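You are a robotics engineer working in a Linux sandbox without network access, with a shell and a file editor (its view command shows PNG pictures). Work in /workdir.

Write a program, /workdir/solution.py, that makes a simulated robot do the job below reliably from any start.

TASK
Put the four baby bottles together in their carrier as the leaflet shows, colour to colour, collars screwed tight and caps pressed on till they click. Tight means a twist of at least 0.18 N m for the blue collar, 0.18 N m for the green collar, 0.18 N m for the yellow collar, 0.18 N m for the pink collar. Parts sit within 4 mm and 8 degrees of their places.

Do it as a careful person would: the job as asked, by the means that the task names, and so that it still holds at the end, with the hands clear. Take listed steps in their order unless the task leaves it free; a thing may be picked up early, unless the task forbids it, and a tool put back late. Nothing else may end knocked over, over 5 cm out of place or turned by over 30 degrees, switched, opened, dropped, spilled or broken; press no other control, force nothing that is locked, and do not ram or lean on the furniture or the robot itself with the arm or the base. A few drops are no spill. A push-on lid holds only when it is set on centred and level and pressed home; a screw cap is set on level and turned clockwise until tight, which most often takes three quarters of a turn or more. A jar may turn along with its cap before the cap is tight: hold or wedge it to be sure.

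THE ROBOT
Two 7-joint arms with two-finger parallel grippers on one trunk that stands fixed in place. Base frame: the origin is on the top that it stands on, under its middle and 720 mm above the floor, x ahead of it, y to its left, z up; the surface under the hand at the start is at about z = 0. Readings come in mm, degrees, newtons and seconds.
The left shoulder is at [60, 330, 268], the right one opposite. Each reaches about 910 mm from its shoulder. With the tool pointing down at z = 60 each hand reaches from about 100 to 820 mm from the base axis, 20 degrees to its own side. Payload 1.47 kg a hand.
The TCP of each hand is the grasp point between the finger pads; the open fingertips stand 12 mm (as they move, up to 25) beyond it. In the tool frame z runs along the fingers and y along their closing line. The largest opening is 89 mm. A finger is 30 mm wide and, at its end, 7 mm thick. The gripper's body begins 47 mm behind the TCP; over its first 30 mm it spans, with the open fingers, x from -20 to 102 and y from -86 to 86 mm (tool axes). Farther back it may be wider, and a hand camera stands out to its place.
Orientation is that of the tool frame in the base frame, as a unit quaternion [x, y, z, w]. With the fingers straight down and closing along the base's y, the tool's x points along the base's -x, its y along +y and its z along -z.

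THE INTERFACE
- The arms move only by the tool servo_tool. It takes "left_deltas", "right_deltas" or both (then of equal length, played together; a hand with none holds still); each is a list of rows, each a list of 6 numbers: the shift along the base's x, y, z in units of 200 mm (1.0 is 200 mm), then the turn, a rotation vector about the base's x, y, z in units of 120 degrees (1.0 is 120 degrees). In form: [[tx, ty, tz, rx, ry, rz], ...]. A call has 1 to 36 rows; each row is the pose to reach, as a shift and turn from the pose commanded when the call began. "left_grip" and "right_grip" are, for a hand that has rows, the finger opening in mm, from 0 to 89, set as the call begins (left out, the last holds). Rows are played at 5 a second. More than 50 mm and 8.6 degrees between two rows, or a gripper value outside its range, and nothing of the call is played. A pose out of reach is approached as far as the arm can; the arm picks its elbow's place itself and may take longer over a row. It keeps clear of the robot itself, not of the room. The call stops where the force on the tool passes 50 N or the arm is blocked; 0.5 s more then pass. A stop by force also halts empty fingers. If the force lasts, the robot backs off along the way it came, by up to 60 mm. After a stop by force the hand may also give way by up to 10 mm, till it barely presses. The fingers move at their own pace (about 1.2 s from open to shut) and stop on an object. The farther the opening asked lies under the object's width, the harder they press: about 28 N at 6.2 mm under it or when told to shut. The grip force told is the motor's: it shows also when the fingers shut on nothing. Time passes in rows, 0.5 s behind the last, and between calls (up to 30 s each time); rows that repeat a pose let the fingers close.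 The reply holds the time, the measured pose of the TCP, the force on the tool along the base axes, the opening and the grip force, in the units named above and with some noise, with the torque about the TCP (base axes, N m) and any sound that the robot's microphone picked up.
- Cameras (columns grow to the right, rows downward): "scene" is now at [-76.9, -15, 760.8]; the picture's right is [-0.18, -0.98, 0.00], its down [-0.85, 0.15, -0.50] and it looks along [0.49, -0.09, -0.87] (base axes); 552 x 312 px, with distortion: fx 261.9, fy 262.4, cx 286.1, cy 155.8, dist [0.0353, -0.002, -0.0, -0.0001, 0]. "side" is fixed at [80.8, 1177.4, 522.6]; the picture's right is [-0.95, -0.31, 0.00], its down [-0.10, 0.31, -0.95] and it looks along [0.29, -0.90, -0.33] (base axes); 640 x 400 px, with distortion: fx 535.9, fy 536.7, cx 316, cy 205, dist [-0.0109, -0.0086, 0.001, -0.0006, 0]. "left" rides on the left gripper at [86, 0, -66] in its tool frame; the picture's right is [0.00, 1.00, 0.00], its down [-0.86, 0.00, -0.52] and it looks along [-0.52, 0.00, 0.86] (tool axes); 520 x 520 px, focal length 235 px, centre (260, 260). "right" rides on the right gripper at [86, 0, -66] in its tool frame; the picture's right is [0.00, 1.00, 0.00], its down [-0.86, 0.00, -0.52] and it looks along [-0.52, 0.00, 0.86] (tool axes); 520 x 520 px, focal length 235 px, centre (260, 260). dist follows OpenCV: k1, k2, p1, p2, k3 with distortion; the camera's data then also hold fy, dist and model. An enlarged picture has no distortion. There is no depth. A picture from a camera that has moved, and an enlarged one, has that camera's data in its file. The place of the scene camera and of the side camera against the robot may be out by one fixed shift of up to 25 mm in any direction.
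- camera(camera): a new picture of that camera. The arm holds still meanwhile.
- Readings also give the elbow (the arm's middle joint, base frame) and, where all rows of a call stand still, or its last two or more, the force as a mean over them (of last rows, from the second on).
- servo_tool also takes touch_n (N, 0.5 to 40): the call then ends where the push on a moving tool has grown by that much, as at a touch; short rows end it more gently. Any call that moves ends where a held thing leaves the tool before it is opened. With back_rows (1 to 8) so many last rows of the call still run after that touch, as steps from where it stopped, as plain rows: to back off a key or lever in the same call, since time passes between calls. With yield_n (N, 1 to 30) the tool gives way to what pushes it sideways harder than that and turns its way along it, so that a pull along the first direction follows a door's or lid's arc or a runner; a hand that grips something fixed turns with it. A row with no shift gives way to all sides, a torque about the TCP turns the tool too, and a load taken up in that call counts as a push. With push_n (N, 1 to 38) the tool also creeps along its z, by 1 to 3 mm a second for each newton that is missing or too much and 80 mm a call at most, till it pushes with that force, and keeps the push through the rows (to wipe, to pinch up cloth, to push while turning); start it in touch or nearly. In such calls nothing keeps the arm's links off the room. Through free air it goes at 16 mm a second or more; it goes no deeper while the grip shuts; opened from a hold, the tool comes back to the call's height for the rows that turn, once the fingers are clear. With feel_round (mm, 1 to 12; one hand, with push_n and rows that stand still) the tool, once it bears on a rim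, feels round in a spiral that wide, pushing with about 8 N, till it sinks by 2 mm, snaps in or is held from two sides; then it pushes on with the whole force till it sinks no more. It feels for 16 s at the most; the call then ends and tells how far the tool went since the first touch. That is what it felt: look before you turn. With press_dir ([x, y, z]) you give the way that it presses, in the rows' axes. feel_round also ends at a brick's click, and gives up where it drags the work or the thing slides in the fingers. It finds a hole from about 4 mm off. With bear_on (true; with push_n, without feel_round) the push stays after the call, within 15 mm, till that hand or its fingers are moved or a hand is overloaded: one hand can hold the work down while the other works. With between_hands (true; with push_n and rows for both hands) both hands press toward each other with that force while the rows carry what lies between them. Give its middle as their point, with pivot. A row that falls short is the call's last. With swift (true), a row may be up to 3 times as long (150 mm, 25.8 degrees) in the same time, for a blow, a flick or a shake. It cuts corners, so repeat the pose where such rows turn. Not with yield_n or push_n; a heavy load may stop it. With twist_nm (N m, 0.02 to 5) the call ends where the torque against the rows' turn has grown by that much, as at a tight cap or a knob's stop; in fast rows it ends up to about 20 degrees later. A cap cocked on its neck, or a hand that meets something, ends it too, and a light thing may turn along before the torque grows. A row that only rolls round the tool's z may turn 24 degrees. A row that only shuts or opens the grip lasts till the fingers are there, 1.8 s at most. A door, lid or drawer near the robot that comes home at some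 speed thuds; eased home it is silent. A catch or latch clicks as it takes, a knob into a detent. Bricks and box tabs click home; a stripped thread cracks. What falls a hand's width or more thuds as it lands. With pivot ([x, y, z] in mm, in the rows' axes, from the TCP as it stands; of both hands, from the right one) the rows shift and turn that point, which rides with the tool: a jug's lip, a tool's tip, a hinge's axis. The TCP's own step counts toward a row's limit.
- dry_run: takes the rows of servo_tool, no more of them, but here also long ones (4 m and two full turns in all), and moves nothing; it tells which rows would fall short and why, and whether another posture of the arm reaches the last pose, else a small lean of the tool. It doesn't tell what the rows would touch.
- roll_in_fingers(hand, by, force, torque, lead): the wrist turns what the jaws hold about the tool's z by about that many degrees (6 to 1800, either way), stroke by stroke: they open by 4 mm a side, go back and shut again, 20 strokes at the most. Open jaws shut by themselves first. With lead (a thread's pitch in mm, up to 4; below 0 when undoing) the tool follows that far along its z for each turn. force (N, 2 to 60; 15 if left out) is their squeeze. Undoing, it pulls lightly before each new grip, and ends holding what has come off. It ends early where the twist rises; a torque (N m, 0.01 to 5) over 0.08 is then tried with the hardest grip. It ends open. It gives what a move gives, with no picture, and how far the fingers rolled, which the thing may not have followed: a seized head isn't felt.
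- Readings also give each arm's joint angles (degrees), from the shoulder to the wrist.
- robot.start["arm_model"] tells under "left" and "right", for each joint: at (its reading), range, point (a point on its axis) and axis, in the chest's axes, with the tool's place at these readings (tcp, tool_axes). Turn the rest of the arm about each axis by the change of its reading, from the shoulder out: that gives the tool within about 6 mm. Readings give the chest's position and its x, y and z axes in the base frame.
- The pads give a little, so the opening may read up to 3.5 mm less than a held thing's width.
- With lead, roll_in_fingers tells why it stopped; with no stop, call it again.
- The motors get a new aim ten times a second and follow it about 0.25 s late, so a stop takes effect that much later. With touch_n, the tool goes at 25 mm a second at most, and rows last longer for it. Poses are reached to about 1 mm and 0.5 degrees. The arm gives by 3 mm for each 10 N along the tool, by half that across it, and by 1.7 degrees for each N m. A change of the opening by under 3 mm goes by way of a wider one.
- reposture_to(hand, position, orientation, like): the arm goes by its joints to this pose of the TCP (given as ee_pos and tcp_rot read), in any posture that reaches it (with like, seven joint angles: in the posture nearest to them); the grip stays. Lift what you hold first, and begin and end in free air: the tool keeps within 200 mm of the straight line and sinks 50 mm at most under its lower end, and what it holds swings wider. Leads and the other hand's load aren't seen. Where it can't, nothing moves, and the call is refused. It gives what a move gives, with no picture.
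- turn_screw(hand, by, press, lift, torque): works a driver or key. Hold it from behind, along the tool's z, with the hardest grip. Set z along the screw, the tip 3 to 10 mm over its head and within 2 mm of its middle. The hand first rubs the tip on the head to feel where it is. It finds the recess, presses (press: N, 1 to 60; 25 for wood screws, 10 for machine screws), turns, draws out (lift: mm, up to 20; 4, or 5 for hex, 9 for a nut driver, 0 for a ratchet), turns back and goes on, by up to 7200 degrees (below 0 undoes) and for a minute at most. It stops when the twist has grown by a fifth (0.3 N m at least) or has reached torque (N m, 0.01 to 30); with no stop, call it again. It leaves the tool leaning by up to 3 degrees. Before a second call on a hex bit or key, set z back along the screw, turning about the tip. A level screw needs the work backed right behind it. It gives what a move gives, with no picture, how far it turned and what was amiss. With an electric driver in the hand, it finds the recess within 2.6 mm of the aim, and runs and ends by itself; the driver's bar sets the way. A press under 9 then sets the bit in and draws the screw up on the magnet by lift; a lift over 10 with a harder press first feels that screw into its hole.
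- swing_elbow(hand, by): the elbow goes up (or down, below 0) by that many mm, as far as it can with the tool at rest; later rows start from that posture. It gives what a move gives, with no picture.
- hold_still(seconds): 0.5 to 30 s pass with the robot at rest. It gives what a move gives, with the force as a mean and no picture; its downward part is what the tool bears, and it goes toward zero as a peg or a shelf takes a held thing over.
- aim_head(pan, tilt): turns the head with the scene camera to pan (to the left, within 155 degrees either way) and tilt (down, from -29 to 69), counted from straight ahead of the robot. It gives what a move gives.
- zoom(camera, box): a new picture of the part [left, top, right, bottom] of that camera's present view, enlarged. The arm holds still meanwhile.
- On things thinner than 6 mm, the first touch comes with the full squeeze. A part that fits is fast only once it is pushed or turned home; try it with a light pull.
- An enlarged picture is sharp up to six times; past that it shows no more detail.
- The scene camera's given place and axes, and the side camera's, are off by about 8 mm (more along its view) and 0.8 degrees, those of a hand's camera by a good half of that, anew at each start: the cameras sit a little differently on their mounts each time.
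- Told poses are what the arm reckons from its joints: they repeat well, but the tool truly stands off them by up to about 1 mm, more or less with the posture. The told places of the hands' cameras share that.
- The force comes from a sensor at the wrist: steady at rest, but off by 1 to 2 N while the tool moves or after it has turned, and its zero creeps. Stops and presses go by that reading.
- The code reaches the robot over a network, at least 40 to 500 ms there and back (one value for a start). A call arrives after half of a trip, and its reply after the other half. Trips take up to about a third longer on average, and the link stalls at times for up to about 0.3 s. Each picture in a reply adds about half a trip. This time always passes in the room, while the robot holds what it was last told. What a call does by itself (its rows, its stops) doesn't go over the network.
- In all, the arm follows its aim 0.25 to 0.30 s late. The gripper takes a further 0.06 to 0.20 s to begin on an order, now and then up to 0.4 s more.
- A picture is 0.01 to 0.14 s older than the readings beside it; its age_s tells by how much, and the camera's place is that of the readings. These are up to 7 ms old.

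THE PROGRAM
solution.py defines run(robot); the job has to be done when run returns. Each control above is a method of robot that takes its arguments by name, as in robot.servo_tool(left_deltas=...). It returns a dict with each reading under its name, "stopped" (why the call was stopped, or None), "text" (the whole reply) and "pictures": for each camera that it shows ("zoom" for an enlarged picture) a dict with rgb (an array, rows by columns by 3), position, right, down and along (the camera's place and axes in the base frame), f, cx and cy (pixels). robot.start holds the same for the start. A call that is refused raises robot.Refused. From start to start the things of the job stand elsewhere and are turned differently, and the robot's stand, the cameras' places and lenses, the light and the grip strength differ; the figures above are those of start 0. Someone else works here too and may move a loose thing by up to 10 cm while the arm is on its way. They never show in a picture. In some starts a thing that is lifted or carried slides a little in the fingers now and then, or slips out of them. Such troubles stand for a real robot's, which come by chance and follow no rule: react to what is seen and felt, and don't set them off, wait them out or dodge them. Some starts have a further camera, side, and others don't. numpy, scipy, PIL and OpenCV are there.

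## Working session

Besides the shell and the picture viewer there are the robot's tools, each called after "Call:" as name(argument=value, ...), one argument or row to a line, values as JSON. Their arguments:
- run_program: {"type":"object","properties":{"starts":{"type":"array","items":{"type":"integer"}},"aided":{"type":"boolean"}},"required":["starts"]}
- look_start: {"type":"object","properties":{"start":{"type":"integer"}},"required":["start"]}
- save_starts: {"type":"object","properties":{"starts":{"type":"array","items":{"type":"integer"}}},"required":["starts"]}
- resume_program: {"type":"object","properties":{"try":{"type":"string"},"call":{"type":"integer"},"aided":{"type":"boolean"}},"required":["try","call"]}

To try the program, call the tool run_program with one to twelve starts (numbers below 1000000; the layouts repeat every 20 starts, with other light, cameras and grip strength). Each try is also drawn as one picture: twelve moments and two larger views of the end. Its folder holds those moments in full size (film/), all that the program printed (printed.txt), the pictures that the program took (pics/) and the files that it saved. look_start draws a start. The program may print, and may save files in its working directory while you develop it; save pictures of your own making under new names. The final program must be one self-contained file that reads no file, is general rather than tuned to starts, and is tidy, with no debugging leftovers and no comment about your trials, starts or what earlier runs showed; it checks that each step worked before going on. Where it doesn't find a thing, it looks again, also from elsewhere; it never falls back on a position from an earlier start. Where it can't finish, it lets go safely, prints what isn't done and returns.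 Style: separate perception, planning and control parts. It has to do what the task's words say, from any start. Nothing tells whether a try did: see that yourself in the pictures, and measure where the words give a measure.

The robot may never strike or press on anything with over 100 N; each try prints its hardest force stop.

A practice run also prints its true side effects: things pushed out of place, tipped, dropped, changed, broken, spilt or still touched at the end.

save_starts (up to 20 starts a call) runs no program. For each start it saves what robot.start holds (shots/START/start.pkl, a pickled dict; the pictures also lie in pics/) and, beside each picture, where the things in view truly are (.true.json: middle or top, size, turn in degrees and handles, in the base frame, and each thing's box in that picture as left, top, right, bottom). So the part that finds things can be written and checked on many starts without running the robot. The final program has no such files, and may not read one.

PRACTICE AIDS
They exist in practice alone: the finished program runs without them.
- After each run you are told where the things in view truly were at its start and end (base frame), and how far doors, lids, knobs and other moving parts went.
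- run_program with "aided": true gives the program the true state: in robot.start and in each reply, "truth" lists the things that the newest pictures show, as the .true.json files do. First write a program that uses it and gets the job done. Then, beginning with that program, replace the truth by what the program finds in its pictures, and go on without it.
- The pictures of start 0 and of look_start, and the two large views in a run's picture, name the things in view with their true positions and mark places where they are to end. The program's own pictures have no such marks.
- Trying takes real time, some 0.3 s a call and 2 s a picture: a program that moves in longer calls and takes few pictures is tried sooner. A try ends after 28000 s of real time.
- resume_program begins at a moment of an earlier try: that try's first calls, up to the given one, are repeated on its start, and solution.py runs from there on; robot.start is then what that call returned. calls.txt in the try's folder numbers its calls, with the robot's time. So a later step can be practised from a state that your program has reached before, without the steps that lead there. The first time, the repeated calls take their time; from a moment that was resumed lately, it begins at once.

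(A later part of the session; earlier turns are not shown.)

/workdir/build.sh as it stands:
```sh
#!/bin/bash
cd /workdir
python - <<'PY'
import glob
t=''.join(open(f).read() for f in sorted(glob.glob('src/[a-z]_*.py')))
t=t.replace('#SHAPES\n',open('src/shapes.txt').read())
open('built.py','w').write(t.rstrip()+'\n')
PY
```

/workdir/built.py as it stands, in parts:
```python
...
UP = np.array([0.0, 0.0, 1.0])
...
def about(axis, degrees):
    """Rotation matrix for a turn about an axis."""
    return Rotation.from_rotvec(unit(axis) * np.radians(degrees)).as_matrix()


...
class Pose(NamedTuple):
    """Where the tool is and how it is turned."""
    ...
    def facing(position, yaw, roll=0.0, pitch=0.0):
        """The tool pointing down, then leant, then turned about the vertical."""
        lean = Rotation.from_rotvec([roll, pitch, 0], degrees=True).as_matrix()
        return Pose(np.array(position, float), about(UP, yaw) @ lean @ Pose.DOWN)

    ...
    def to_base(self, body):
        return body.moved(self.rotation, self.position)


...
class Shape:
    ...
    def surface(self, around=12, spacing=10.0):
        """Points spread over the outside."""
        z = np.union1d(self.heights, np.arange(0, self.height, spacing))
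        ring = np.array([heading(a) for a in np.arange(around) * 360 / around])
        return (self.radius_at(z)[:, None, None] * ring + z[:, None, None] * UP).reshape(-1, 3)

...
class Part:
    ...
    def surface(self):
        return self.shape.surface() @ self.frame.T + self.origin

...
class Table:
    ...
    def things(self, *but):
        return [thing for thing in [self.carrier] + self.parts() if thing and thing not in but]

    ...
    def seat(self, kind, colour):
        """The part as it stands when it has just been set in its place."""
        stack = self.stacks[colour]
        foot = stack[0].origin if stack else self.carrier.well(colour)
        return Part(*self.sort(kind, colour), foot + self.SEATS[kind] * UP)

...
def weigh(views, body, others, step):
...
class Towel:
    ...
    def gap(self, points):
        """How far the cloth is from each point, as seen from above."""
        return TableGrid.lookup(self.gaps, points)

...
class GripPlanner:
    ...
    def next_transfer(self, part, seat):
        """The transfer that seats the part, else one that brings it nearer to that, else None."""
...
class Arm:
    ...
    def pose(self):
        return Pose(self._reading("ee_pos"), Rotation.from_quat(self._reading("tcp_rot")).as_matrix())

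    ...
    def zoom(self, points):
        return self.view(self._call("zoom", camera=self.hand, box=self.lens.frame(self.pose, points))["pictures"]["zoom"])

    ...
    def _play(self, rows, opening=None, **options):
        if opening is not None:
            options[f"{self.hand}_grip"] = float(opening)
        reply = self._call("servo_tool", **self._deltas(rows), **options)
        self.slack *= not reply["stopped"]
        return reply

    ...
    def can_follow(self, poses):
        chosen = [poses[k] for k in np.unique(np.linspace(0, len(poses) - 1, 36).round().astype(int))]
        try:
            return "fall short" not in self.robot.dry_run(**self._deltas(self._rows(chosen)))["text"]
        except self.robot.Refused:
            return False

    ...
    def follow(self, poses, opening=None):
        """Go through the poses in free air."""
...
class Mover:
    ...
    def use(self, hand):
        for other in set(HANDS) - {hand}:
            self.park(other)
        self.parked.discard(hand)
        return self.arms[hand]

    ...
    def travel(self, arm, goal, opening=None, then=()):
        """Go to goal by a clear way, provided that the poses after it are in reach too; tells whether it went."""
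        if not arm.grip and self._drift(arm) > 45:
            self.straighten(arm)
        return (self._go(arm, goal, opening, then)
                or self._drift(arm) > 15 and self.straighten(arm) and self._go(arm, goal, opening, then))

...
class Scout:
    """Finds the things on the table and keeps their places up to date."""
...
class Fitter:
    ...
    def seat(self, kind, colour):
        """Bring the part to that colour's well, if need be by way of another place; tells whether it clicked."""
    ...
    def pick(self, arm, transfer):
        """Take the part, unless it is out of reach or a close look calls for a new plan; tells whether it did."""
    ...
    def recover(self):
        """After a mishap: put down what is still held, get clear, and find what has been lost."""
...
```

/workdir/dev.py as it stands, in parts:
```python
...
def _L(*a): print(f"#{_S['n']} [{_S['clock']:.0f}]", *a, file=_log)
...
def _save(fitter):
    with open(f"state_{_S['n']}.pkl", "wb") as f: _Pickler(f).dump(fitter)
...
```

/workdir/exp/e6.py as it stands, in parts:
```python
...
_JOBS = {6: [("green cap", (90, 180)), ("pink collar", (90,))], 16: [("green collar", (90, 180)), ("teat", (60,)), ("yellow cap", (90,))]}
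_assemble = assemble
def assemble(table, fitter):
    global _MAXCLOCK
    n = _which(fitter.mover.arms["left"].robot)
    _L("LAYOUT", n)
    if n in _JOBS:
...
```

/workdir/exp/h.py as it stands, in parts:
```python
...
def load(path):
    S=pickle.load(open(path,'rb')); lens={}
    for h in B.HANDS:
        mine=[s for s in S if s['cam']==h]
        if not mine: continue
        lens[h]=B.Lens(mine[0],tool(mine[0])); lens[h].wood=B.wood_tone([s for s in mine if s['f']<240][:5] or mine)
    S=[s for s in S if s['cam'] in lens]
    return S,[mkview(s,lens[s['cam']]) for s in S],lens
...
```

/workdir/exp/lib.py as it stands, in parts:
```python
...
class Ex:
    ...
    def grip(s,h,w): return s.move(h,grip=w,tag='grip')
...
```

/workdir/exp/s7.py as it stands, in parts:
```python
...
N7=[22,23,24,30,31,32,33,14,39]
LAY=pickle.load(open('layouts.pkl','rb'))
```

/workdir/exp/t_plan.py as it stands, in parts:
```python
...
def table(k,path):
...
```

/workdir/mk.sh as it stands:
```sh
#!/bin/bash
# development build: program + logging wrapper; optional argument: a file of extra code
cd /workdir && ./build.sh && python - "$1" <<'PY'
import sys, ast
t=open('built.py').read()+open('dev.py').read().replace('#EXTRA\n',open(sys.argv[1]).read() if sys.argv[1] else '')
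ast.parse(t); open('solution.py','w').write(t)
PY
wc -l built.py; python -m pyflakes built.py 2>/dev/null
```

View /workdir/view/a.png

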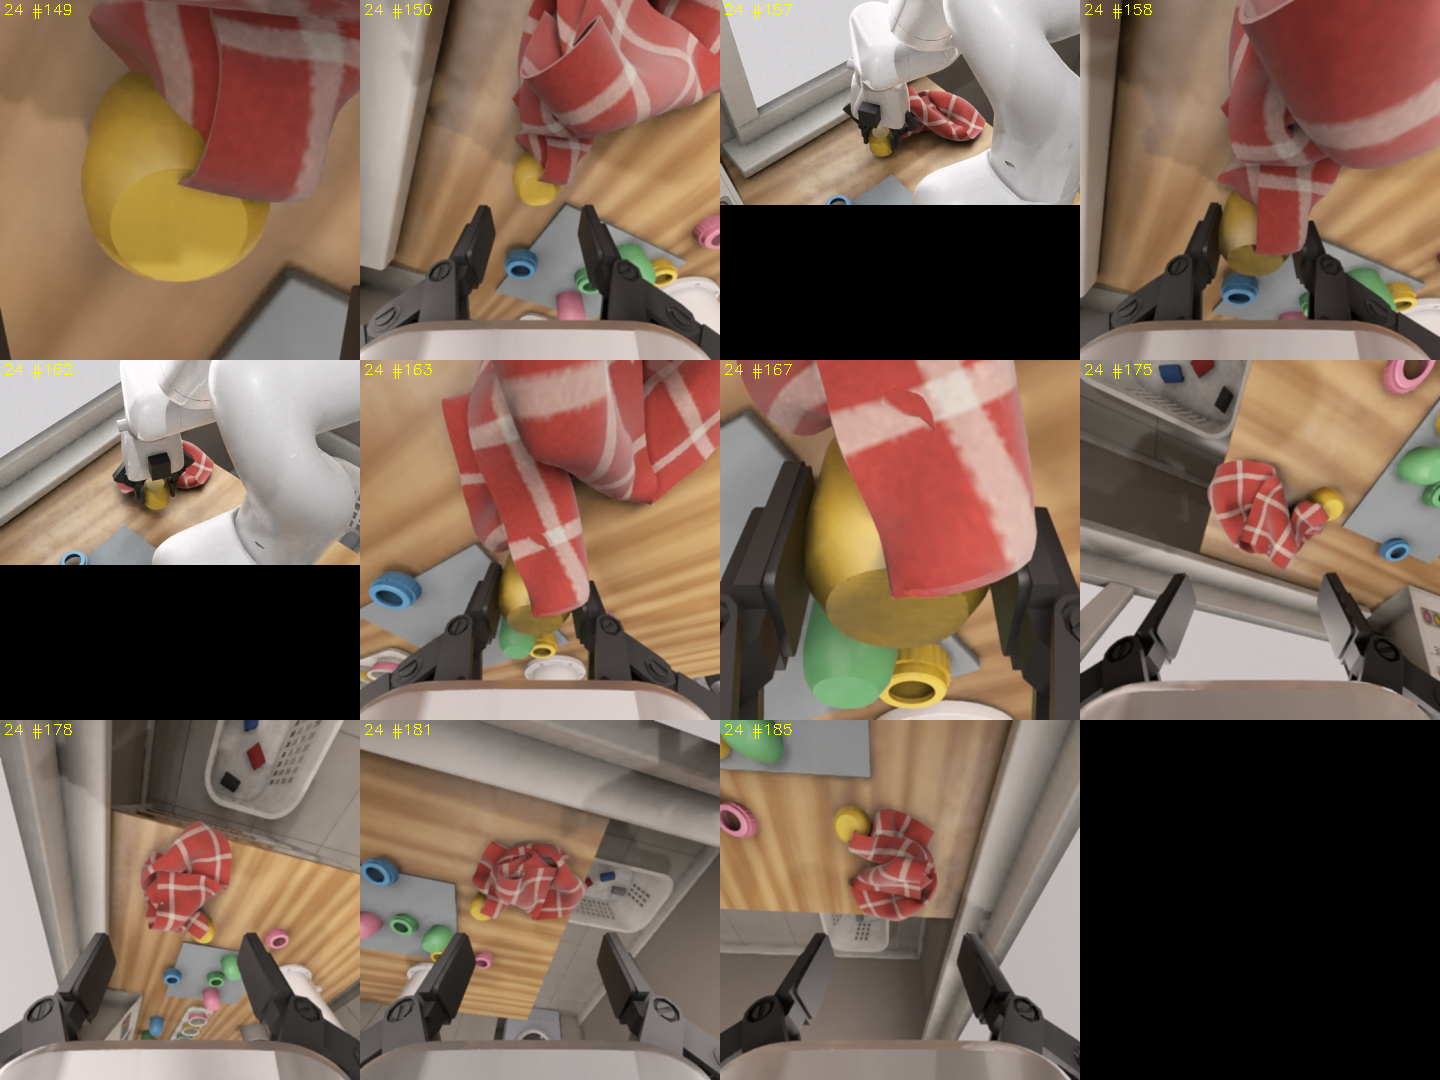

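```bash
cd /workdir && ./pw 019_start24 188 188 zoom 019_start24 205 205 zoom 019_start24 226 226 zoom 019_start24 243 243 zoom 019_start22 100 175 zoom 019_start33 140 195 zoom
```

```text
['24 #188', '24 #205', '24 #226', '24 #243', '22 #109', '22 #118', '22 #123', '22 #127', '22 #149', '22 #157', '22 #163', '22 #167', '33 #156', '33 #171', '33 #179', '33 #185', '33 #189']
```

View /workdir/view/a.png

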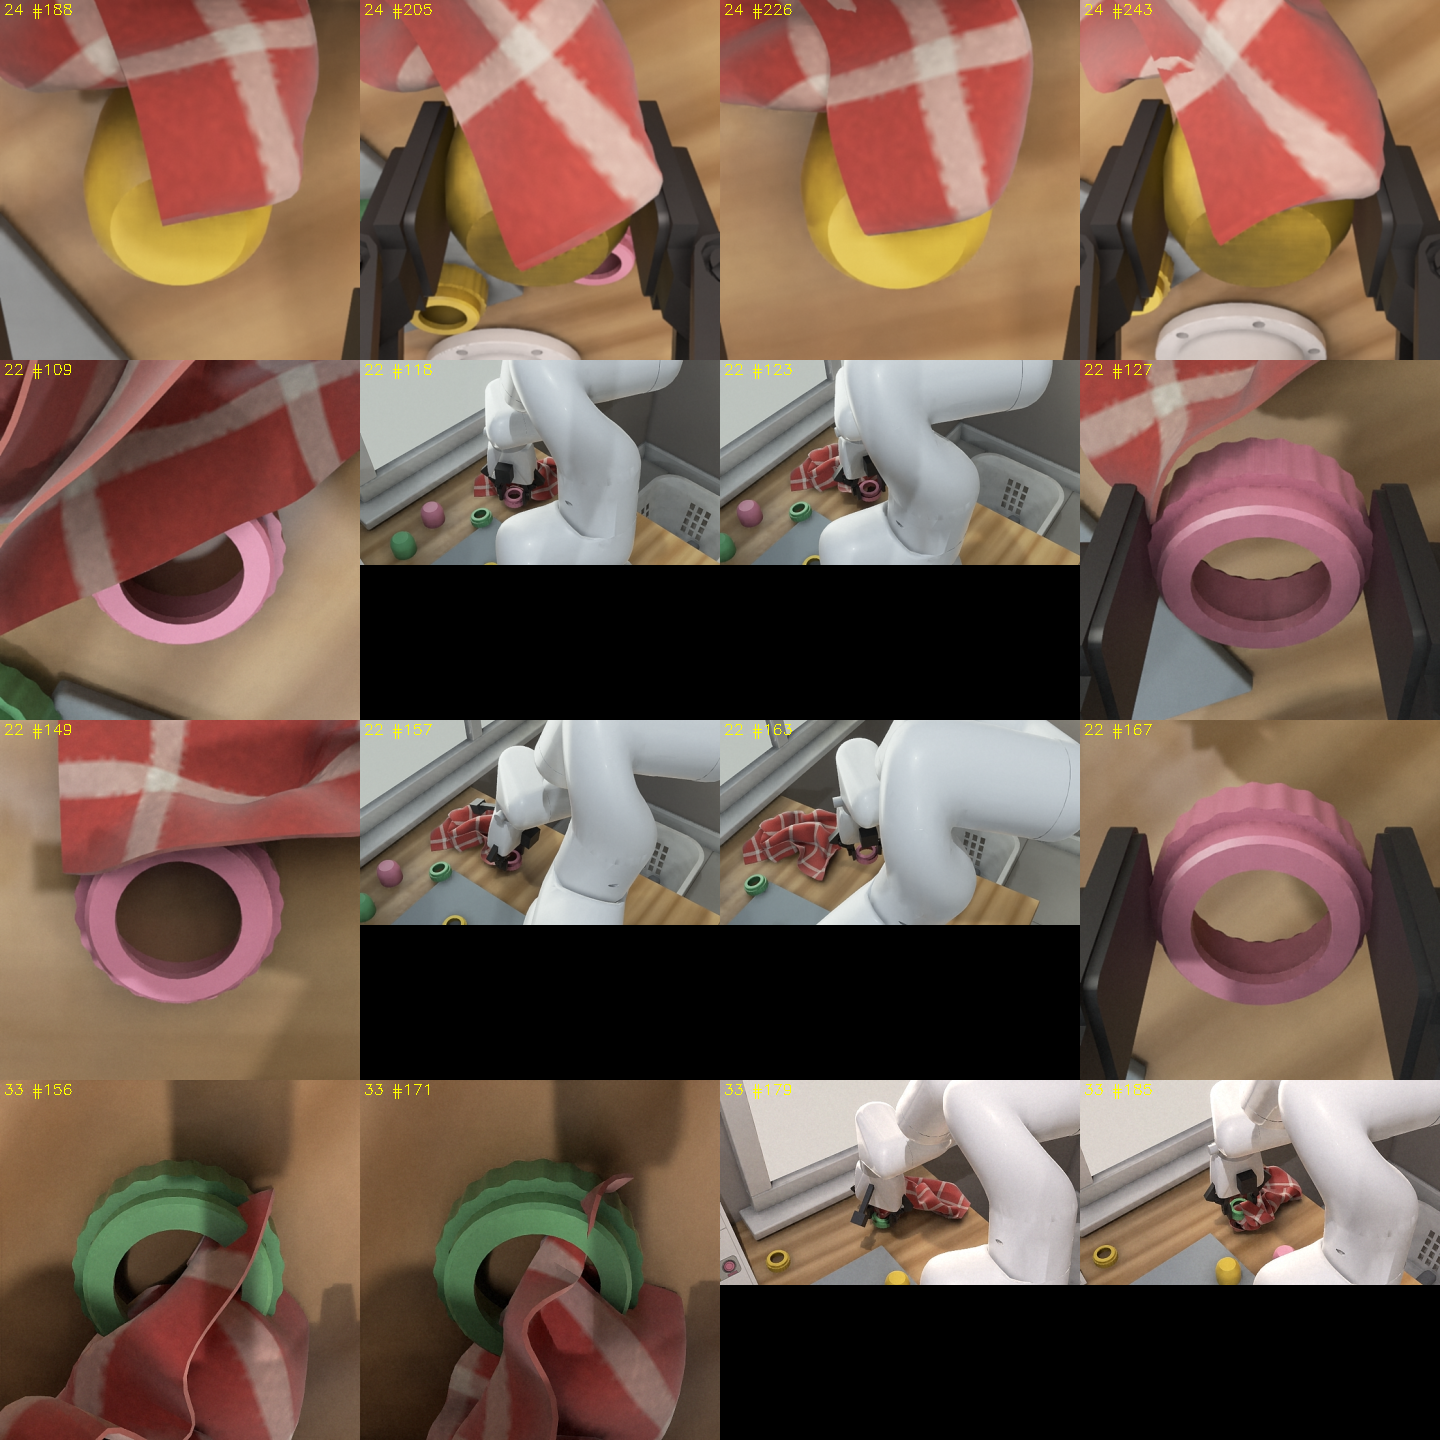

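```bash
cd /workdir && head -5 exp/e6.py; cat > exp/e10.py <<'E'
_N = int(_os.getcwd().split("start")[-1].split("/")[0]) if "start" in _os.getcwd() else -1
_MAXCLOCK = 1500
_es = Scout.examine_seat
def _es2(s, arm, view, colour):
    r = _es(s, arm, view, colour); stack = s.table.stacks[colour]
    if stack:
        e = weigh([view], stack[-1], s.table.things(stack[-1]) + [arm.pose.to_base(arm.grip.held)], 1.5); _L("TOP", stack[-1].kind, round(e.outline, 2), e.points)
    return r
Scout.examine_seat = _es2
def _lift(table, fitter):
    mover, towel = fitter.mover, table.ground.towel
    for k in range(4):
        near = min(table.loose, key=lambda p: towel.gap(p.surface()).min())
        transfer = fitter.planner.next_transfer(near, table.seat(near.kind, near.colour))
        arm = mover.use(transfer.hand)
        try:
            if fitter.pick(arm, transfer): break
        except Mishap: fitter.recover()
    left = mover.arms["left"]; start = arm.pose
    mover.travel(left, Pose.facing([start.position[0] - 130, -90, 240], -80, 0, -35), 88)
    _save(fitter)
    def see(tag):
        r = arm.robot.hold_still(seconds=3); _L("SEE", tag, r["right_contact_force"])
        left.zoom(np.array([arm.pose.position + d for d in ([0, 0, 40], [120, 0, -200], [-120, 0, -200])]))
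    spot = start.position + 0.5 * (towel.middle - start.position) * [1, 1, 0]
    see("low")
    for h in (120, 200, 280, 380):
        arm.follow([Pose(spot * [1, 1, 0] + h * UP, start.rotation)]); see(h)
    arm.follow([Pose(spot * [1, 1, 0] + 260 * UP, start.rotation)]); top = arm.pose
    for axis, a in ((0, 50), (0, -50), (1, 50), (1, -40)):
        goal = Pose(top.position, about(top.rotation[:, axis], a) @ top.rotation)
        if arm.can_follow([goal]): arm.follow([goal]); see((axis, a)); arm.follow([top])
    for amp in (40, 90):
        arm._play([np.r_[0, 0, amp * (k % 3 > 0), 0, 0, 0] for k in range(1, 13)], swift=True); see(("shake", amp))
if _N in (24, 33): assemble = _lift
E
./mk.sh exp/e10.py
```

```text
def _which(robot):
    for n in range(20):
        s = _pk.load(open(f"/workdir/shots/{n}/start.pkl", "rb"))
        if np.allclose(s["left_ee_pos"], robot.start["left_ee_pos"], atol=0.5) and np.allclose(s["right_ee_pos"], robot.start["right_ee_pos"], atol=0.5): return n
def _topple(fitter, name, tilts):
2259 built.py
```

```bash
cd /workdir && python - <<'E'
t=open('exp/e10.py').read()
t=t.replace(t.split('\n')[0]+'\n','')
t=t.replace("if _N in (24, 33): assemble = _lift\n","""_assemble = assemble
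def assemble(table, fitter):
    special = min(np.linalg.norm(table.carrier.origin[:2] - c) for c in ((259, 41), (361, 13))) < 7
    (_lift if special else _assemble)(table, fitter)
""")
open('exp/e10.py','w').write(t)
import pickle
L=pickle.load(open('layouts.pkl','rb'))
for k in sorted(L): 
    v=L[k]
    print(k,[t['centre'] for t in (v if isinstance(v,list) else v.values()) if 'carrier' in t['name']][:1],end='; ')
E
./mk.sh exp/e10.py
```

```text
0 [[370.0, -70.0, 15.0]]; 1 [[370.0, 130.0, 15.0]]; 2 [[325.0, -22.0, 15.0]]; 3 [[370.0, 30.0, 15.0]]; 4 [[257.0, 41.0, 15.0]]; 5 [[374.0, -59.0, 15.0]]; 6 [[373.0, -118.0, 15.0]]; 7 [[363.0, 15.0, 15.0]]; 8 [[239.0, -27.0, 15.0]]; 9 [[353.0, 16.0, 15.0]]; 10 [[365.0, -70.0, 15.0]]; 11 [[370.0, -20.0, 15.0]]; 12 [[297.0, -37.0, 15.0]]; 13 [[359.0, 13.0, 15.0]]; 14 [[374.0, -185.0, 15.0]]; 15 [[355.0, -20.0, 15.0]]; 16 [[358.0, -24.0, 15.0]]; 17 [[320.0, 30.0, 15.0]]; 18 [[376.0, 33.0, 15.0]]; 19 [[370.0, -70.0, 15.0]]; 2259 built.py
```

```bash
cd /workdir && sed -i 's/(361, 13))) < 7$/(361, 13))) < 7 and any(map(table.ground.towel.touches, table.loose))/' exp/e10.py && ./mk.sh exp/e10.py
```

```text
2259 built.py
```

Call:
run_program(
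  starts=[24,33,27,32,35,38,30,26],
  aided=true,
)

```text
start 24: the program ran to its end; ended at 205 s after 161 calls; force stops 0; side effects: red towel was pushed out of place; bb yellow cap is still touched; picture: runs/020_start24/film.png
truly, at the start (base frame, mm): bottle carrier middle [257.0, 41.0, 15.0], turned -92.0 degrees; blue baby bottle middle [483.0, 328.0, 26.0], turned -96.0 degrees; rubber teat middle [134.0, 189.0, 22.0], turned -175.0 degrees; green baby bottle middle [401.0, 120.0, 55.0], turned 175.0 degrees; rubber teat middle [361.0, 190.0, 22.0], turned 119.0 degrees; yellow baby bottle middle [383.0, 450.0, 63.0], turned -63.0 degrees; rubber teat middle [187.0, 433.0, 30.0], turned 90.0 degrees; pink baby bottle middle [270.0, 433.0, 63.0], turned -90.0 degrees; rubber teat middle [377.0, 288.0, 30.0], turned 97.0 degrees; blue collar middle [387.0, -284.0, 18.0], turned 4.0 degrees; blue bottle cap middle [385.0, 1.0, 23.0], turned -99.0 degrees; green collar middle [269.0, -302.0, 18.0], turned 0.0 degrees; green bottle cap middle [254.0, -374.0, 31.0], turned -88.0 degrees; yellow collar middle [187.0, -373.0, 18.0], turned 90.0 degrees; yellow bottle cap middle [441.0, -429.0, 24.0], turned 72.0 degrees; pink collar middle [178.0, -471.0, 10.0], turned 157.0 degrees
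truly, at the end (base frame, mm): bottle carrier middle [257.0, 41.0, 15.0], turned -92.0 degrees; blue baby bottle middle [483.0, 328.0, 26.0], turned -96.0 degrees; rubber teat middle [134.0, 189.0, 22.0], turned -175.0 degrees; green baby bottle middle [401.0, 120.0, 55.0], turned 175.0 degrees; rubber teat middle [361.0, 190.0, 22.0], turned 119.0 degrees; yellow baby bottle middle [383.0, 450.0, 63.0], turned -63.0 degrees; rubber teat middle [187.0, 433.0, 30.0], turned 90.0 degrees; pink baby bottle middle [270.0, 433.0, 63.0], turned -90.0 degrees; rubber teat middle [377.0, 288.0, 30.0], turned 97.0 degrees; blue collar middle [387.0, -284.0, 18.0], turned 4.0 degrees; blue bottle cap middle [385.0, 1.0, 23.0], turned -99.0 degrees; green collar middle [269.0, -302.0, 18.0], turned 0.0 degrees; green bottle cap middle [254.0, -374.0, 31.0], turned -88.0 degrees; yellow collar middle [187.0, -373.0, 18.0], turned 90.0 degrees; yellow bottle cap middle [179.0, -558.0, 339.0], turned 65.0 degrees; pink collar middle [178.0, -471.0, 10.0], turned 157.0 degrees
Stopping: the right hand did not get through: stopped in row 8 (right hand): the arm was blocked (hand on something outside); the commanded pose is now the measured one.
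Not done: bottle of the blue bottle, bottle of the green bottle, bottle of the yellow bottle, bottle of the pink bottle, teat of the blue bottle, teat of the green bottle, teat of the yellow bottle, teat of the pink bottle, collar of the blue bottle, collar of the green bottle, collar of the yellow bottle, collar of the pink bottle, cap of the blue bottle, cap of the green bottle, cap of the yellow bottle, cap of the pink bottle
calls 161 pics 56 clock 205 real 486 cpu 21 MB 498 cpus 2

start 33: the program ran to its end; ended at 320 s after 184 calls; force stops 0; side effects: red towel was pushed out of place; bb green collar is still touched; red towel is still touched; picture: runs/020_start33/film.png
truly, at the start (base frame, mm): bottle carrier middle [359.0, 13.0, 15.0], turned -90.0 degrees; blue baby bottle middle [486.0, 24.0, 55.0], turned 62.0 degrees; rubber teat middle [366.0, 336.0, 30.0], turned 91.0 degrees; green baby bottle middle [438.0, 398.0, 63.0], turned 9.0 degrees; rubber teat middle [482.0, 320.0, 30.0], turned -94.0 degrees; yellow baby bottle middle [631.0, 323.0, 55.0], turned -98.0 degrees; rubber teat middle [282.0, 417.0, 30.0], turned 91.0 degrees; pink baby bottle middle [365.0, 419.0, 63.0], turned -89.0 degrees; rubber teat middle [185.0, 368.0, 22.0], turned 7.0 degrees; blue collar middle [287.0, -207.0, 18.0], turned 90.0 degrees; blue bottle cap middle [385.0, -214.0, 31.0], turned -39.0 degrees; green collar middle [535.0, -447.0, 13.0], turned -136.0 degrees; green bottle cap middle [476.0, -127.0, 23.0], turned -149.0 degrees; yellow collar middle [581.0, -205.0, 10.0], turned -125.0 degrees; yellow bottle cap middle [369.0, -365.0, 31.0], turned -72.0 degrees; pink collar middle [187.0, -120.0, 10.0], turned -113.0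 degrees
truly, at the end (base frame, mm): bottle carrier middle [359.0, 13.0, 15.0], turned -90.0 degrees; blue baby bottle middle [486.0, 24.0, 55.0], turned 62.0 degrees; rubber teat middle [366.0, 336.0, 30.0], turned 91.0 degrees; green baby bottle middle [438.0, 398.0, 63.0], turned 9.0 degrees; rubber teat middle [482.0, 320.0, 30.0], turned -94.0 degrees; yellow baby bottle middle [631.0, 323.0, 55.0], turned -98.0 degrees; rubber teat middle [282.0, 417.0, 30.0], turned 91.0 degrees; pink baby bottle middle [365.0, 419.0, 63.0], turned -89.0 degrees; rubber teat middle [185.0, 368.0, 22.0], turned 7.0 degrees; blue collar middle [287.0, -207.0, 18.0], turned 90.0 degrees; blue bottle cap middle [385.0, -214.0, 31.0], turned -39.0 degrees; green collar middle [180.0, -560.0, 333.0], turned 37.0 degrees; green bottle cap middle [476.0, -127.0, 23.0], turned -149.0 degrees; yellow collar middle [581.0, -205.0, 10.0], turned -125.0 degrees; yellow bottle cap middle [369.0, -365.0, 31.0], turned -72.0 degrees; pink collar middle [187.0, -120.0, 10.0], turned -113.0 degrees
Not done: bottle of the blue bottle, bottle of the green bottle, bottle of the yellow bottle, bottle of the pink bottle, teat of the blue bottle, teat of the green bottle, teat of the yellow bottle, teat of the pink bottle, collar of the blue bottle, collar of the green bottle, collar of the yellow bottle, collar of the pink bottle, cap of the blue bottle, cap of the green bottle, cap of the yellow bottle, cap of the pink bottle
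calls 184 pics 61 clock 320 real 938 cpu 25 MB 447 cpus 2

start 27: the program ran to its end; ended at 1123 s after 567 calls; force stops 0; side effects: none; picture: runs/020_start27/film.png
truly, at the start (base frame, mm): bottle carrier middle [363.0, 15.0, 15.0], turned -95.0 degrees; blue baby bottle middle [446.0, 373.0, 63.0], turned 83.0 degrees; rubber teat middle [237.0, 177.0, 22.0], turned -75.0 degrees; green baby bottle middle [490.0, 156.0, 55.0], turned -149.0 degrees; rubber teat middle [471.0, 23.0, 22.0], turned -150.0 degrees; yellow baby bottle middle [460.0, 560.0, 25.0], turned 177.0 degrees; rubber teat middle [645.0, 439.0, 22.0], turned -67.0 degrees; pink baby bottle middle [370.0, 433.0, 63.0], turned -90.0 degrees; rubber teat middle [613.0, 368.0, 22.0], turned -114.0 degrees; blue collar middle [287.0, -207.0, 18.0], turned 90.0 degrees; blue bottle cap middle [479.0, -63.0, 23.0], turned 104.0 degrees; green collar middle [571.0, -249.0, 10.0], turned 131.0 degrees; green bottle cap middle [151.0, -126.0, 23.0], turned -172.0 degrees; yellow collar middle [398.0, -216.0, 18.0], turned -9.0 degrees; yellow bottle cap middle [336.0, -479.0, 23.0], turned -135.0 degrees; pink collar middle [416.0, -301.0, 18.0], turned -143.0 degrees
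truly, at the end (base frame, mm): bottle carrier middle [364.0, 16.0, 15.0], turned -95.0 degrees; blue baby bottle middle [377.0, 134.0, 63.0], turned 36.0 degrees; rubber teat middle [364.0, -24.0, 133.0], turned -91.0 degrees; green baby bottle middle [371.0, 54.0, 63.0], turned 157.0 degrees; rubber teat middle [357.0, -103.0, 133.0], turned 167.0 degrees; yellow baby bottle middle [363.0, -24.0, 63.0], turned 176.0 degrees; rubber teat middle [377.0, 135.0, 133.0], turned -165.0 degrees; pink baby bottle middle [357.0, -103.0, 63.0], turned 165.0 degrees; rubber teat middle [371.0, 54.0, 133.0], turned 163.0 degrees; blue collar middle [377.0, 134.0, 115.0], turned -60.0 degrees; blue bottle cap middle [377.0, 134.0, 141.0], turned 130.0 degrees; green collar middle [371.0, 54.0, 115.0], turned -69.0 degrees; green bottle cap middle [371.0, 54.0, 141.0], turned -152.0 degrees; yellow collar middle [363.0, -24.0, 115.0], turned -169.0 degrees; yellow bottle cap middle [363.0, -24.0, 141.0], turned -58.0 degrees; pink collar middle [357.0, -103.0, 115.0], turned 32.0 degrees
Setback: the yellow cap does not sit in its place.
All four bottles are put together.
calls 567 pics 123 clock 1122 real 1902 cpu 117 MB 497 cpus 2

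start 32: the program ran to its end; ended at 1501 s after 949 calls; force stops 0; side effects: none; picture: runs/020_start32/film.png
truly, at the start (base frame, mm): bottle carrier middle [297.0, -37.0, 15.0], turned -91.0 degrees; blue baby bottle middle [438.0, 16.0, 55.0], turned -12.0 degrees; rubber teat middle [436.0, 233.0, 30.0], turned 14.0 degrees; green baby bottle middle [422.0, 304.0, 63.0], turned -14.0 degrees; rubber teat middle [364.0, 489.0, 22.0], turned 179.0 degrees; yellow baby bottle middle [529.0, 419.0, 55.0], turned -20.0 degrees; rubber teat middle [237.0, 383.0, 30.0], turned 90.0 degrees; pink baby bottle middle [72.0, 194.0, 55.0], turned -43.0 degrees; rubber teat middle [425.0, 476.0, 22.0], turned -94.0 degrees; blue collar middle [424.0, -61.0, 10.0], turned -104.0 degrees; blue bottle cap middle [519.0, -222.0, 23.0], turned 176.0 degrees; green collar middle [532.0, -419.0, 10.0], turned 126.0 degrees; green bottle cap middle [412.0, -156.0, 23.0], turned -20.0 degrees; yellow collar middle [346.0, -408.0, 18.0], turned -135.0 degrees; yellow bottle cap middle [482.0, -334.0, 23.0], turned 72.0 degrees; pink collar middle [378.0, -539.0, 10.0], turned 77.0 degrees
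truly, at the end (base frame, mm): bottle carrier middle [297.0, -37.0, 15.0], turned -90.0 degrees; blue baby bottle middle [300.0, 83.0, 63.0], turned -17.0 degrees; rubber teat middle [456.0, 587.0, 12.0], turned 57.0 degrees; green baby bottle middle [300.0, 2.0, 63.0], turned -77.0 degrees; rubber teat middle [299.0, 1.0, 133.0], turned 89.0 degrees; yellow baby bottle middle [300.0, -78.0, 63.0], turned -97.0 degrees; rubber teat middle [298.0, -158.0, 133.0], turned 1.0 degrees; pink baby bottle middle [298.0, -158.0, 63.0], turned -25.0 degrees; rubber teat middle [300.0, -79.0, 133.0], turned -171.0 degrees; blue collar middle [424.0, -61.0, 10.0], turned -104.0 degrees; blue bottle cap middle [519.0, -222.0, 23.0], turned 176.0 degrees; green collar middle [532.0, -419.0, 10.0], turned 126.0 degrees; green bottle cap middle [412.0, -156.0, 23.0], turned -20.0 degrees; yellow collar middle [346.0, -408.0, 18.0], turned -135.0 degrees; yellow bottle cap middle [482.0, -334.0, 23.0], turned 72.0 degrees; pink collar middle [378.0, -539.0, 10.0], turned 77.0 degrees
Setback: the green bottle is not in the fingers, which stand at 0 mm.
Setback: the teat for the blue bottle is not to be got hold of.
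Setback: the teat for the blue bottle is not to be got hold of.
Setback: the teat for the blue bottle is not to be got hold of.
ABORTED by the development limits
calls 949 pics 210 clock 1501 real 2300 cpu 314 MB 427 cpus 2

start 35: the program ran to its end; ended at 1184 s after 607 calls; force stops 0; side effects: none; picture: runs/020_start35/film.png
truly, at the start (base frame, mm): bottle carrier middle [355.0, -20.0, 15.0], turned -97.0 degrees; blue baby bottle middle [589.0, 298.0, 55.0], turned 1.0 degrees; rubber teat middle [370.0, 300.0, 30.0], turned 90.0 degrees; green baby bottle middle [493.0, 100.0, 26.0], turned 4.0 degrees; rubber teat middle [551.0, 458.0, 22.0], turned 28.0 degrees; yellow baby bottle middle [468.0, 311.0, 63.0], turned -69.0 degrees; rubber teat middle [541.0, 389.0, 22.0], turned -97.0 degrees; pink baby bottle middle [370.0, 383.0, 63.0], turned -90.0 degrees; rubber teat middle [208.0, 129.0, 22.0], turned 48.0 degrees; blue collar middle [489.0, 11.0, 10.0], turned 83.0 degrees; blue bottle cap middle [575.0, -275.0, 23.0], turned -77.0 degrees; green collar middle [381.0, -480.0, 14.0], turned -174.0 degrees; green bottle cap middle [373.0, -236.0, 31.0], turned -11.0 degrees; yellow collar middle [287.0, -423.0, 18.0], turned 90.0 degrees; yellow bottle cap middle [241.0, -209.0, 27.0], turned 1.0 degrees; pink collar middle [453.0, -264.0, 18.0], turned -154.0 degrees
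truly, at the end (base frame, mm): bottle carrier middle [356.0, -19.0, 15.0], turned -97.0 degrees; blue baby bottle middle [375.0, 100.0, 63.0], turned -31.0 degrees; rubber teat middle [352.0, -60.0, 133.0], turned -12.0 degrees; green baby bottle middle [364.0, 20.0, 63.0], turned -59.0 degrees; rubber teat middle [376.0, 99.0, 133.0], turned -21.0 degrees; yellow baby bottle middle [353.0, -60.0, 63.0], turned -161.0 degrees; rubber teat middle [364.0, 19.0, 133.0], turned -169.0 degrees; pink baby bottle middle [343.0, -139.0, 63.0], turned -112.0 degrees; rubber teat middle [344.0, -139.0, 133.0], turned 98.0 degrees; blue collar middle [375.0, 100.0, 115.0], turned -82.0 degrees; blue bottle cap middle [375.0, 100.0, 141.0], turned 46.0 degrees; green collar middle [364.0, 20.0, 115.0], turned 65.0 degrees; green bottle cap middle [364.0, 20.0, 141.0], turned 71.0 degrees; yellow collar middle [353.0, -60.0, 115.0], turned -76.0 degrees; yellow bottle cap middle [353.0, -60.0, 141.0], turned -57.0 degrees; pink collar middle [343.0, -139.0, 115.0], turned 98.0 degrees
Setback: the pink bottle is not in the fingers, which stand at 0 mm.
Setback: the pink collar does not get tight.
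All four bottles are put together.
calls 607 pics 106 clock 1184 real 2095 cpu 277 MB 438 cpus 2

start 38: the program ran to its end; ended at 1022 s after 554 calls; force stops 1, the hardest at 50 N; side effects: none; picture: runs/020_start38/film.png
truly, at the start (base frame, mm): bottle carrier middle [376.0, 34.0, 15.0], turned -90.0 degrees; blue baby bottle middle [208.0, 171.0, 55.0], turned 38.0 degrees; rubber teat middle [479.0, 47.0, 22.0], turned -27.0 degrees; green baby bottle middle [465.0, 319.0, 63.0], turned -150.0 degrees; rubber teat middle [599.0, 345.0, 22.0], turned 43.0 degrees; yellow baby bottle middle [635.0, 427.0, 55.0], turned 51.0 degrees; rubber teat middle [166.0, 422.0, 22.0], turned -19.0 degrees; pink baby bottle middle [369.0, 442.0, 63.0], turned -86.0 degrees; rubber teat middle [503.0, 155.0, 22.0], turned -162.0 degrees; blue collar middle [465.0, -333.0, 18.0], turned -34.0 degrees; blue bottle cap middle [315.0, -483.0, 23.0], turned 154.0 degrees; green collar middle [248.0, -119.0, 10.0], turned 98.0 degrees; green bottle cap middle [451.0, -238.0, 31.0], turned 65.0 degrees; yellow collar middle [358.0, -268.0, 18.0], turned 28.0 degrees; yellow bottle cap middle [483.0, -99.0, 23.0], turned -117.0 degrees; pink collar middle [368.0, -186.0, 18.0], turned -83.0 degrees
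truly, at the end (base frame, mm): bottle carrier middle [376.0, 34.0, 15.0], turned -90.0 degrees; blue baby bottle middle [379.0, 154.0, 63.0], turned 24.0 degrees; rubber teat middle [379.0, -85.0, 133.0], turned -175.0 degrees; green baby bottle middle [380.0, 74.0, 63.0], turned 144.0 degrees; rubber teat middle [380.0, 74.0, 133.0], turned -103.0 degrees; yellow baby bottle middle [379.0, -7.0, 63.0], turned -78.0 degrees; rubber teat middle [379.0, 154.0, 133.0], turned -114.0 degrees; pink baby bottle middle [379.0, -85.0, 63.0], turned 90.0 degrees; rubber teat middle [378.0, -6.0, 133.0], turned -109.0 degrees; blue collar middle [379.0, 154.0, 115.0], turned 174.0 degrees; blue bottle cap middle [379.0, 154.0, 141.0], turned -108.0 degrees; green collar middle [380.0, 74.0, 115.0], turned -118.0 degrees; green bottle cap middle [380.0, 74.0, 141.0], turned 89.0 degrees; yellow collar middle [379.0, -7.0, 115.0], turned -161.0 degrees; yellow bottle cap middle [379.0, -7.0, 141.0], turned -106.0 degrees; pink collar middle [379.0, -85.0, 115.0], turned -40.0 degrees
Setback: the blue bottle is not in the fingers, which stand at 0 mm.
All four bottles are put together.
calls 554 pics 122 clock 1022 real 1715 cpu 105 MB 448 cpus 2

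start 30: the program ran to its end; ended at 1500 s after 853 calls; force stops 0; side effects: bb teat2 is still touched; picture: runs/020_start30/film.png
truly, at the start (base frame, mm): bottle carrier middle [365.0, -70.0, 15.0], turned -89.0 degrees; blue baby bottle middle [485.0, 66.0, 55.0], turned 39.0 degrees; rubber teat middle [180.0, 203.0, 22.0], turned 164.0 degrees; green baby bottle middle [471.0, -180.0, 55.0], turned -154.0 degrees; rubber teat middle [641.0, 259.0, 22.0], turned -38.0 degrees; yellow baby bottle middle [480.0, 346.0, 63.0], turned -89.0 degrees; rubber teat middle [527.0, 182.0, 18.0], turned -92.0 degrees; pink baby bottle middle [370.0, 333.0, 63.0], turned -90.0 degrees; rubber teat middle [216.0, 67.0, 22.0], turned 125.0 degrees; blue collar middle [287.0, -307.0, 18.0], turned 90.0 degrees; blue bottle cap middle [358.0, -391.0, 31.0], turned 153.0 degrees; green collar middle [418.0, -288.0, 18.0], turned -49.0 degrees; green bottle cap middle [464.0, -29.0, 23.0], turned 61.0 degrees; yellow collar middle [256.0, -205.0, 10.0], turned -52.0 degrees; yellow bottle cap middle [439.0, -490.0, 31.0], turned 68.0 degrees; pink collar middle [443.0, -584.0, 11.0], turned 85.0 degrees
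truly, at the end (base frame, mm): bottle carrier middle [365.0, -70.0, 15.0], turned -89.0 degrees; blue baby bottle middle [366.0, 50.0, 63.0], turned 35.0 degrees; rubber teat middle [369.0, -112.0, 133.0], turned 151.0 degrees; green baby bottle middle [367.0, -30.0, 63.0], turned -127.0 degrees; rubber teat middle [367.0, -31.0, 133.0], turned -177.0 degrees; yellow baby bottle middle [369.0, -111.0, 63.0], turned -141.0 degrees; rubber teat middle [479.0, 564.0, 41.0], turned 131.0 degrees; pink baby bottle middle [370.0, -191.0, 63.0], turned -159.0 degrees; rubber teat middle [370.0, -191.0, 133.0], turned 131.0 degrees; blue collar middle [287.0, -307.0, 18.0], turned 90.0 degrees; blue bottle cap middle [358.0, -391.0, 31.0], turned 153.0 degrees; green collar middle [418.0, -288.0, 18.0], turned -49.0 degrees; green bottle cap middle [464.0, -29.0, 23.0], turned 61.0 degrees; yellow collar middle [256.0, -205.0, 10.0], turned -52.0 degrees; yellow bottle cap middle [439.0, -490.0, 31.0], turned 68.0 degrees; pink collar middle [443.0, -584.0, 11.0], turned 85.0 degrees
Setback: the teat is not in the fingers, which stand at 0 mm.
Setback: the teat for the blue bottle is not to be got hold of.
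Setback: the teat for the blue bottle is not to be got hold of.
ABORTED by the development limits
calls 853 pics 187 clock 1500 real 2210 cpu 265 MB 428 cpus 2

start 26: the program ran to its end; ended at 926 s after 507 calls; force stops 0; side effects: none; picture: runs/020_start26/film.png
truly, at the start (base frame, mm): bottle carrier middle [373.0, -118.0, 15.0], turned -92.0 degrees; blue baby bottle middle [482.0, -78.0, 55.0], turned -166.0 degrees; rubber teat middle [447.0, 183.0, 30.0], turned -123.0 degrees; green baby bottle middle [453.0, 117.0, 63.0], turned -90.0 degrees; rubber teat middle [485.0, -11.0, 22.0], turned 81.0 degrees; yellow baby bottle middle [477.0, 373.0, 55.0], turned 54.0 degrees; rubber teat middle [153.0, 87.0, 22.0], turned 68.0 degrees; pink baby bottle middle [614.0, 214.0, 55.0], turned -70.0 degrees; rubber teat middle [278.0, 15.0, 22.0], turned 134.0 degrees; blue collar middle [478.0, -235.0, 10.0], turned -96.0 degrees; blue bottle cap middle [541.0, -408.0, 23.0], turned 179.0 degrees; green collar middle [373.0, -338.0, 18.0], turned 111.0 degrees; green bottle cap middle [255.0, -254.0, 23.0], turned 5.0 degrees; yellow collar middle [287.0, -523.0, 18.0], turned 90.0 degrees; yellow bottle cap middle [453.0, -390.0, 31.0], turned 69.0 degrees; pink collar middle [245.0, -642.0, 10.0], turned -69.0 degrees
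truly, at the end (base frame, mm): bottle carrier middle [374.0, -118.0, 15.0], turned -91.0 degrees; blue baby bottle middle [380.0, 2.0, 63.0], turned -176.0 degrees; rubber teat middle [378.0, -78.0, 133.0], turned 94.0 degrees; green baby bottle middle [378.0, -79.0, 63.0], turned 150.0 degrees; rubber teat middle [373.0, -237.0, 133.0], turned 137.0 degrees; yellow baby bottle middle [375.0, -159.0, 63.0], turned -26.0 degrees; pink baby bottle middle [374.0, -238.0, 63.0], turned -36.0 degrees; rubber teat middle [375.0, -159.0, 133.0], turned 120.0 degrees; blue collar middle [380.0, 2.0, 115.0], turned 53.0 degrees; blue bottle cap middle [380.0, 2.0, 141.0], turned -127.0 degrees; green collar middle [378.0, -79.0, 115.0], turned -116.0 degrees; green bottle cap middle [378.0, -79.0, 141.0], turned -100.0 degrees; yellow collar middle [375.0, -159.0, 115.0], turned -36.0 degrees; yellow bottle cap middle [375.0, -159.0, 141.0], turned 121.0 degrees; pink collar middle [374.0, -238.0, 115.0], turned -97.0 degrees; pink bottle cap middle [374.0, -238.0, 141.0], turned 118.0 degrees
All four bottles are put together.
calls 507 pics 100 clock 926 real 1572 cpu 99 MB 426 cpus 2
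```

```bash
cd /workdir; for s in 24 33; do echo == $s; grep "SEE\|MISHAP\|thud\|Error" runs/020_start$s/log.txt | sed 's/  */ /g; s/ q \[[^]]*\]//' | cut -c1-190; ls runs/020_start$s/pics | grep png | awk -F_ '$1>150' | tr '\n' ' '; done; ./pw 020_start24 160 300 zoom 020_start33 178 300 zoom
```

```text
== 24
#138 [167] SEE low [0.0, 0.1, -0.3]
#141 [172] SEE 120 [0.2, 0.1, -0.2]
#144 [178] SEE 200 [0.1, 0.0, -0.2]
#147 [183] SEE 280 [0.1, -0.1, -0.3]
#150 [188] SEE 380 [0.1, -0.1, -0.4]
#155 [196] SEE (0, 50) [-0.2, 0.1, -0.2]
#159 [202] MISHAP the right hand did not get through: stopped in row 8 (right hand): the arm was blocked (hand on something outside); the commanded pose is now the measured one
160_zoom.png 164_zoom.png 167_zoom.png 171_zoom.png 174_zoom.png 180_zoom.png == 33
#142 [229] SEE low [0.1, 0.0, -0.1]
#145 [236] SEE 120 [0.1, -0.1, -0.1]
#148 [242] SEE 200 [-0.2, -0.2, -0.2]
#151 [248] SEE 280 [-0.2, 0.0, -0.5]
#154 [255] SEE 380 [0.1, 0.1, -0.5]
#159 [264] SEE (0, 50) [-0.1, -0.1, -0.1]
#164 [276] SEE (0, -50) [0.3, 0.3, -0.4]
#169 [285] SEE (1, 50) [0.1, -0.3, 0.0]
#174 [295] SEE (1, -40) [0.0, 0.3, -0.5]
#178 [305] SEE ('shake', 40) [0.2, 0.0, -0.1]
#181 [313] SEE ('shake', 90) [0.1, 0.1, -0.2]
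154_right.png 159_zoom.png 160_right.png 170_zoom.png 173_zoom.png 177_zoom.png 180_zoom.png 184_zoom.png 189_zoom.png 195_zoom.png 201_zoom.png 207_zoom.png 211_zoom.png 215_zoom.png ['24 #160', '24 #164', '24 #167', '24 #171', '24 #174', '24 #180', '33 #180', '33 #184', '33 #189', '33 #195', '33 #201', '33 #207', '33 #211', '33 #215']
```

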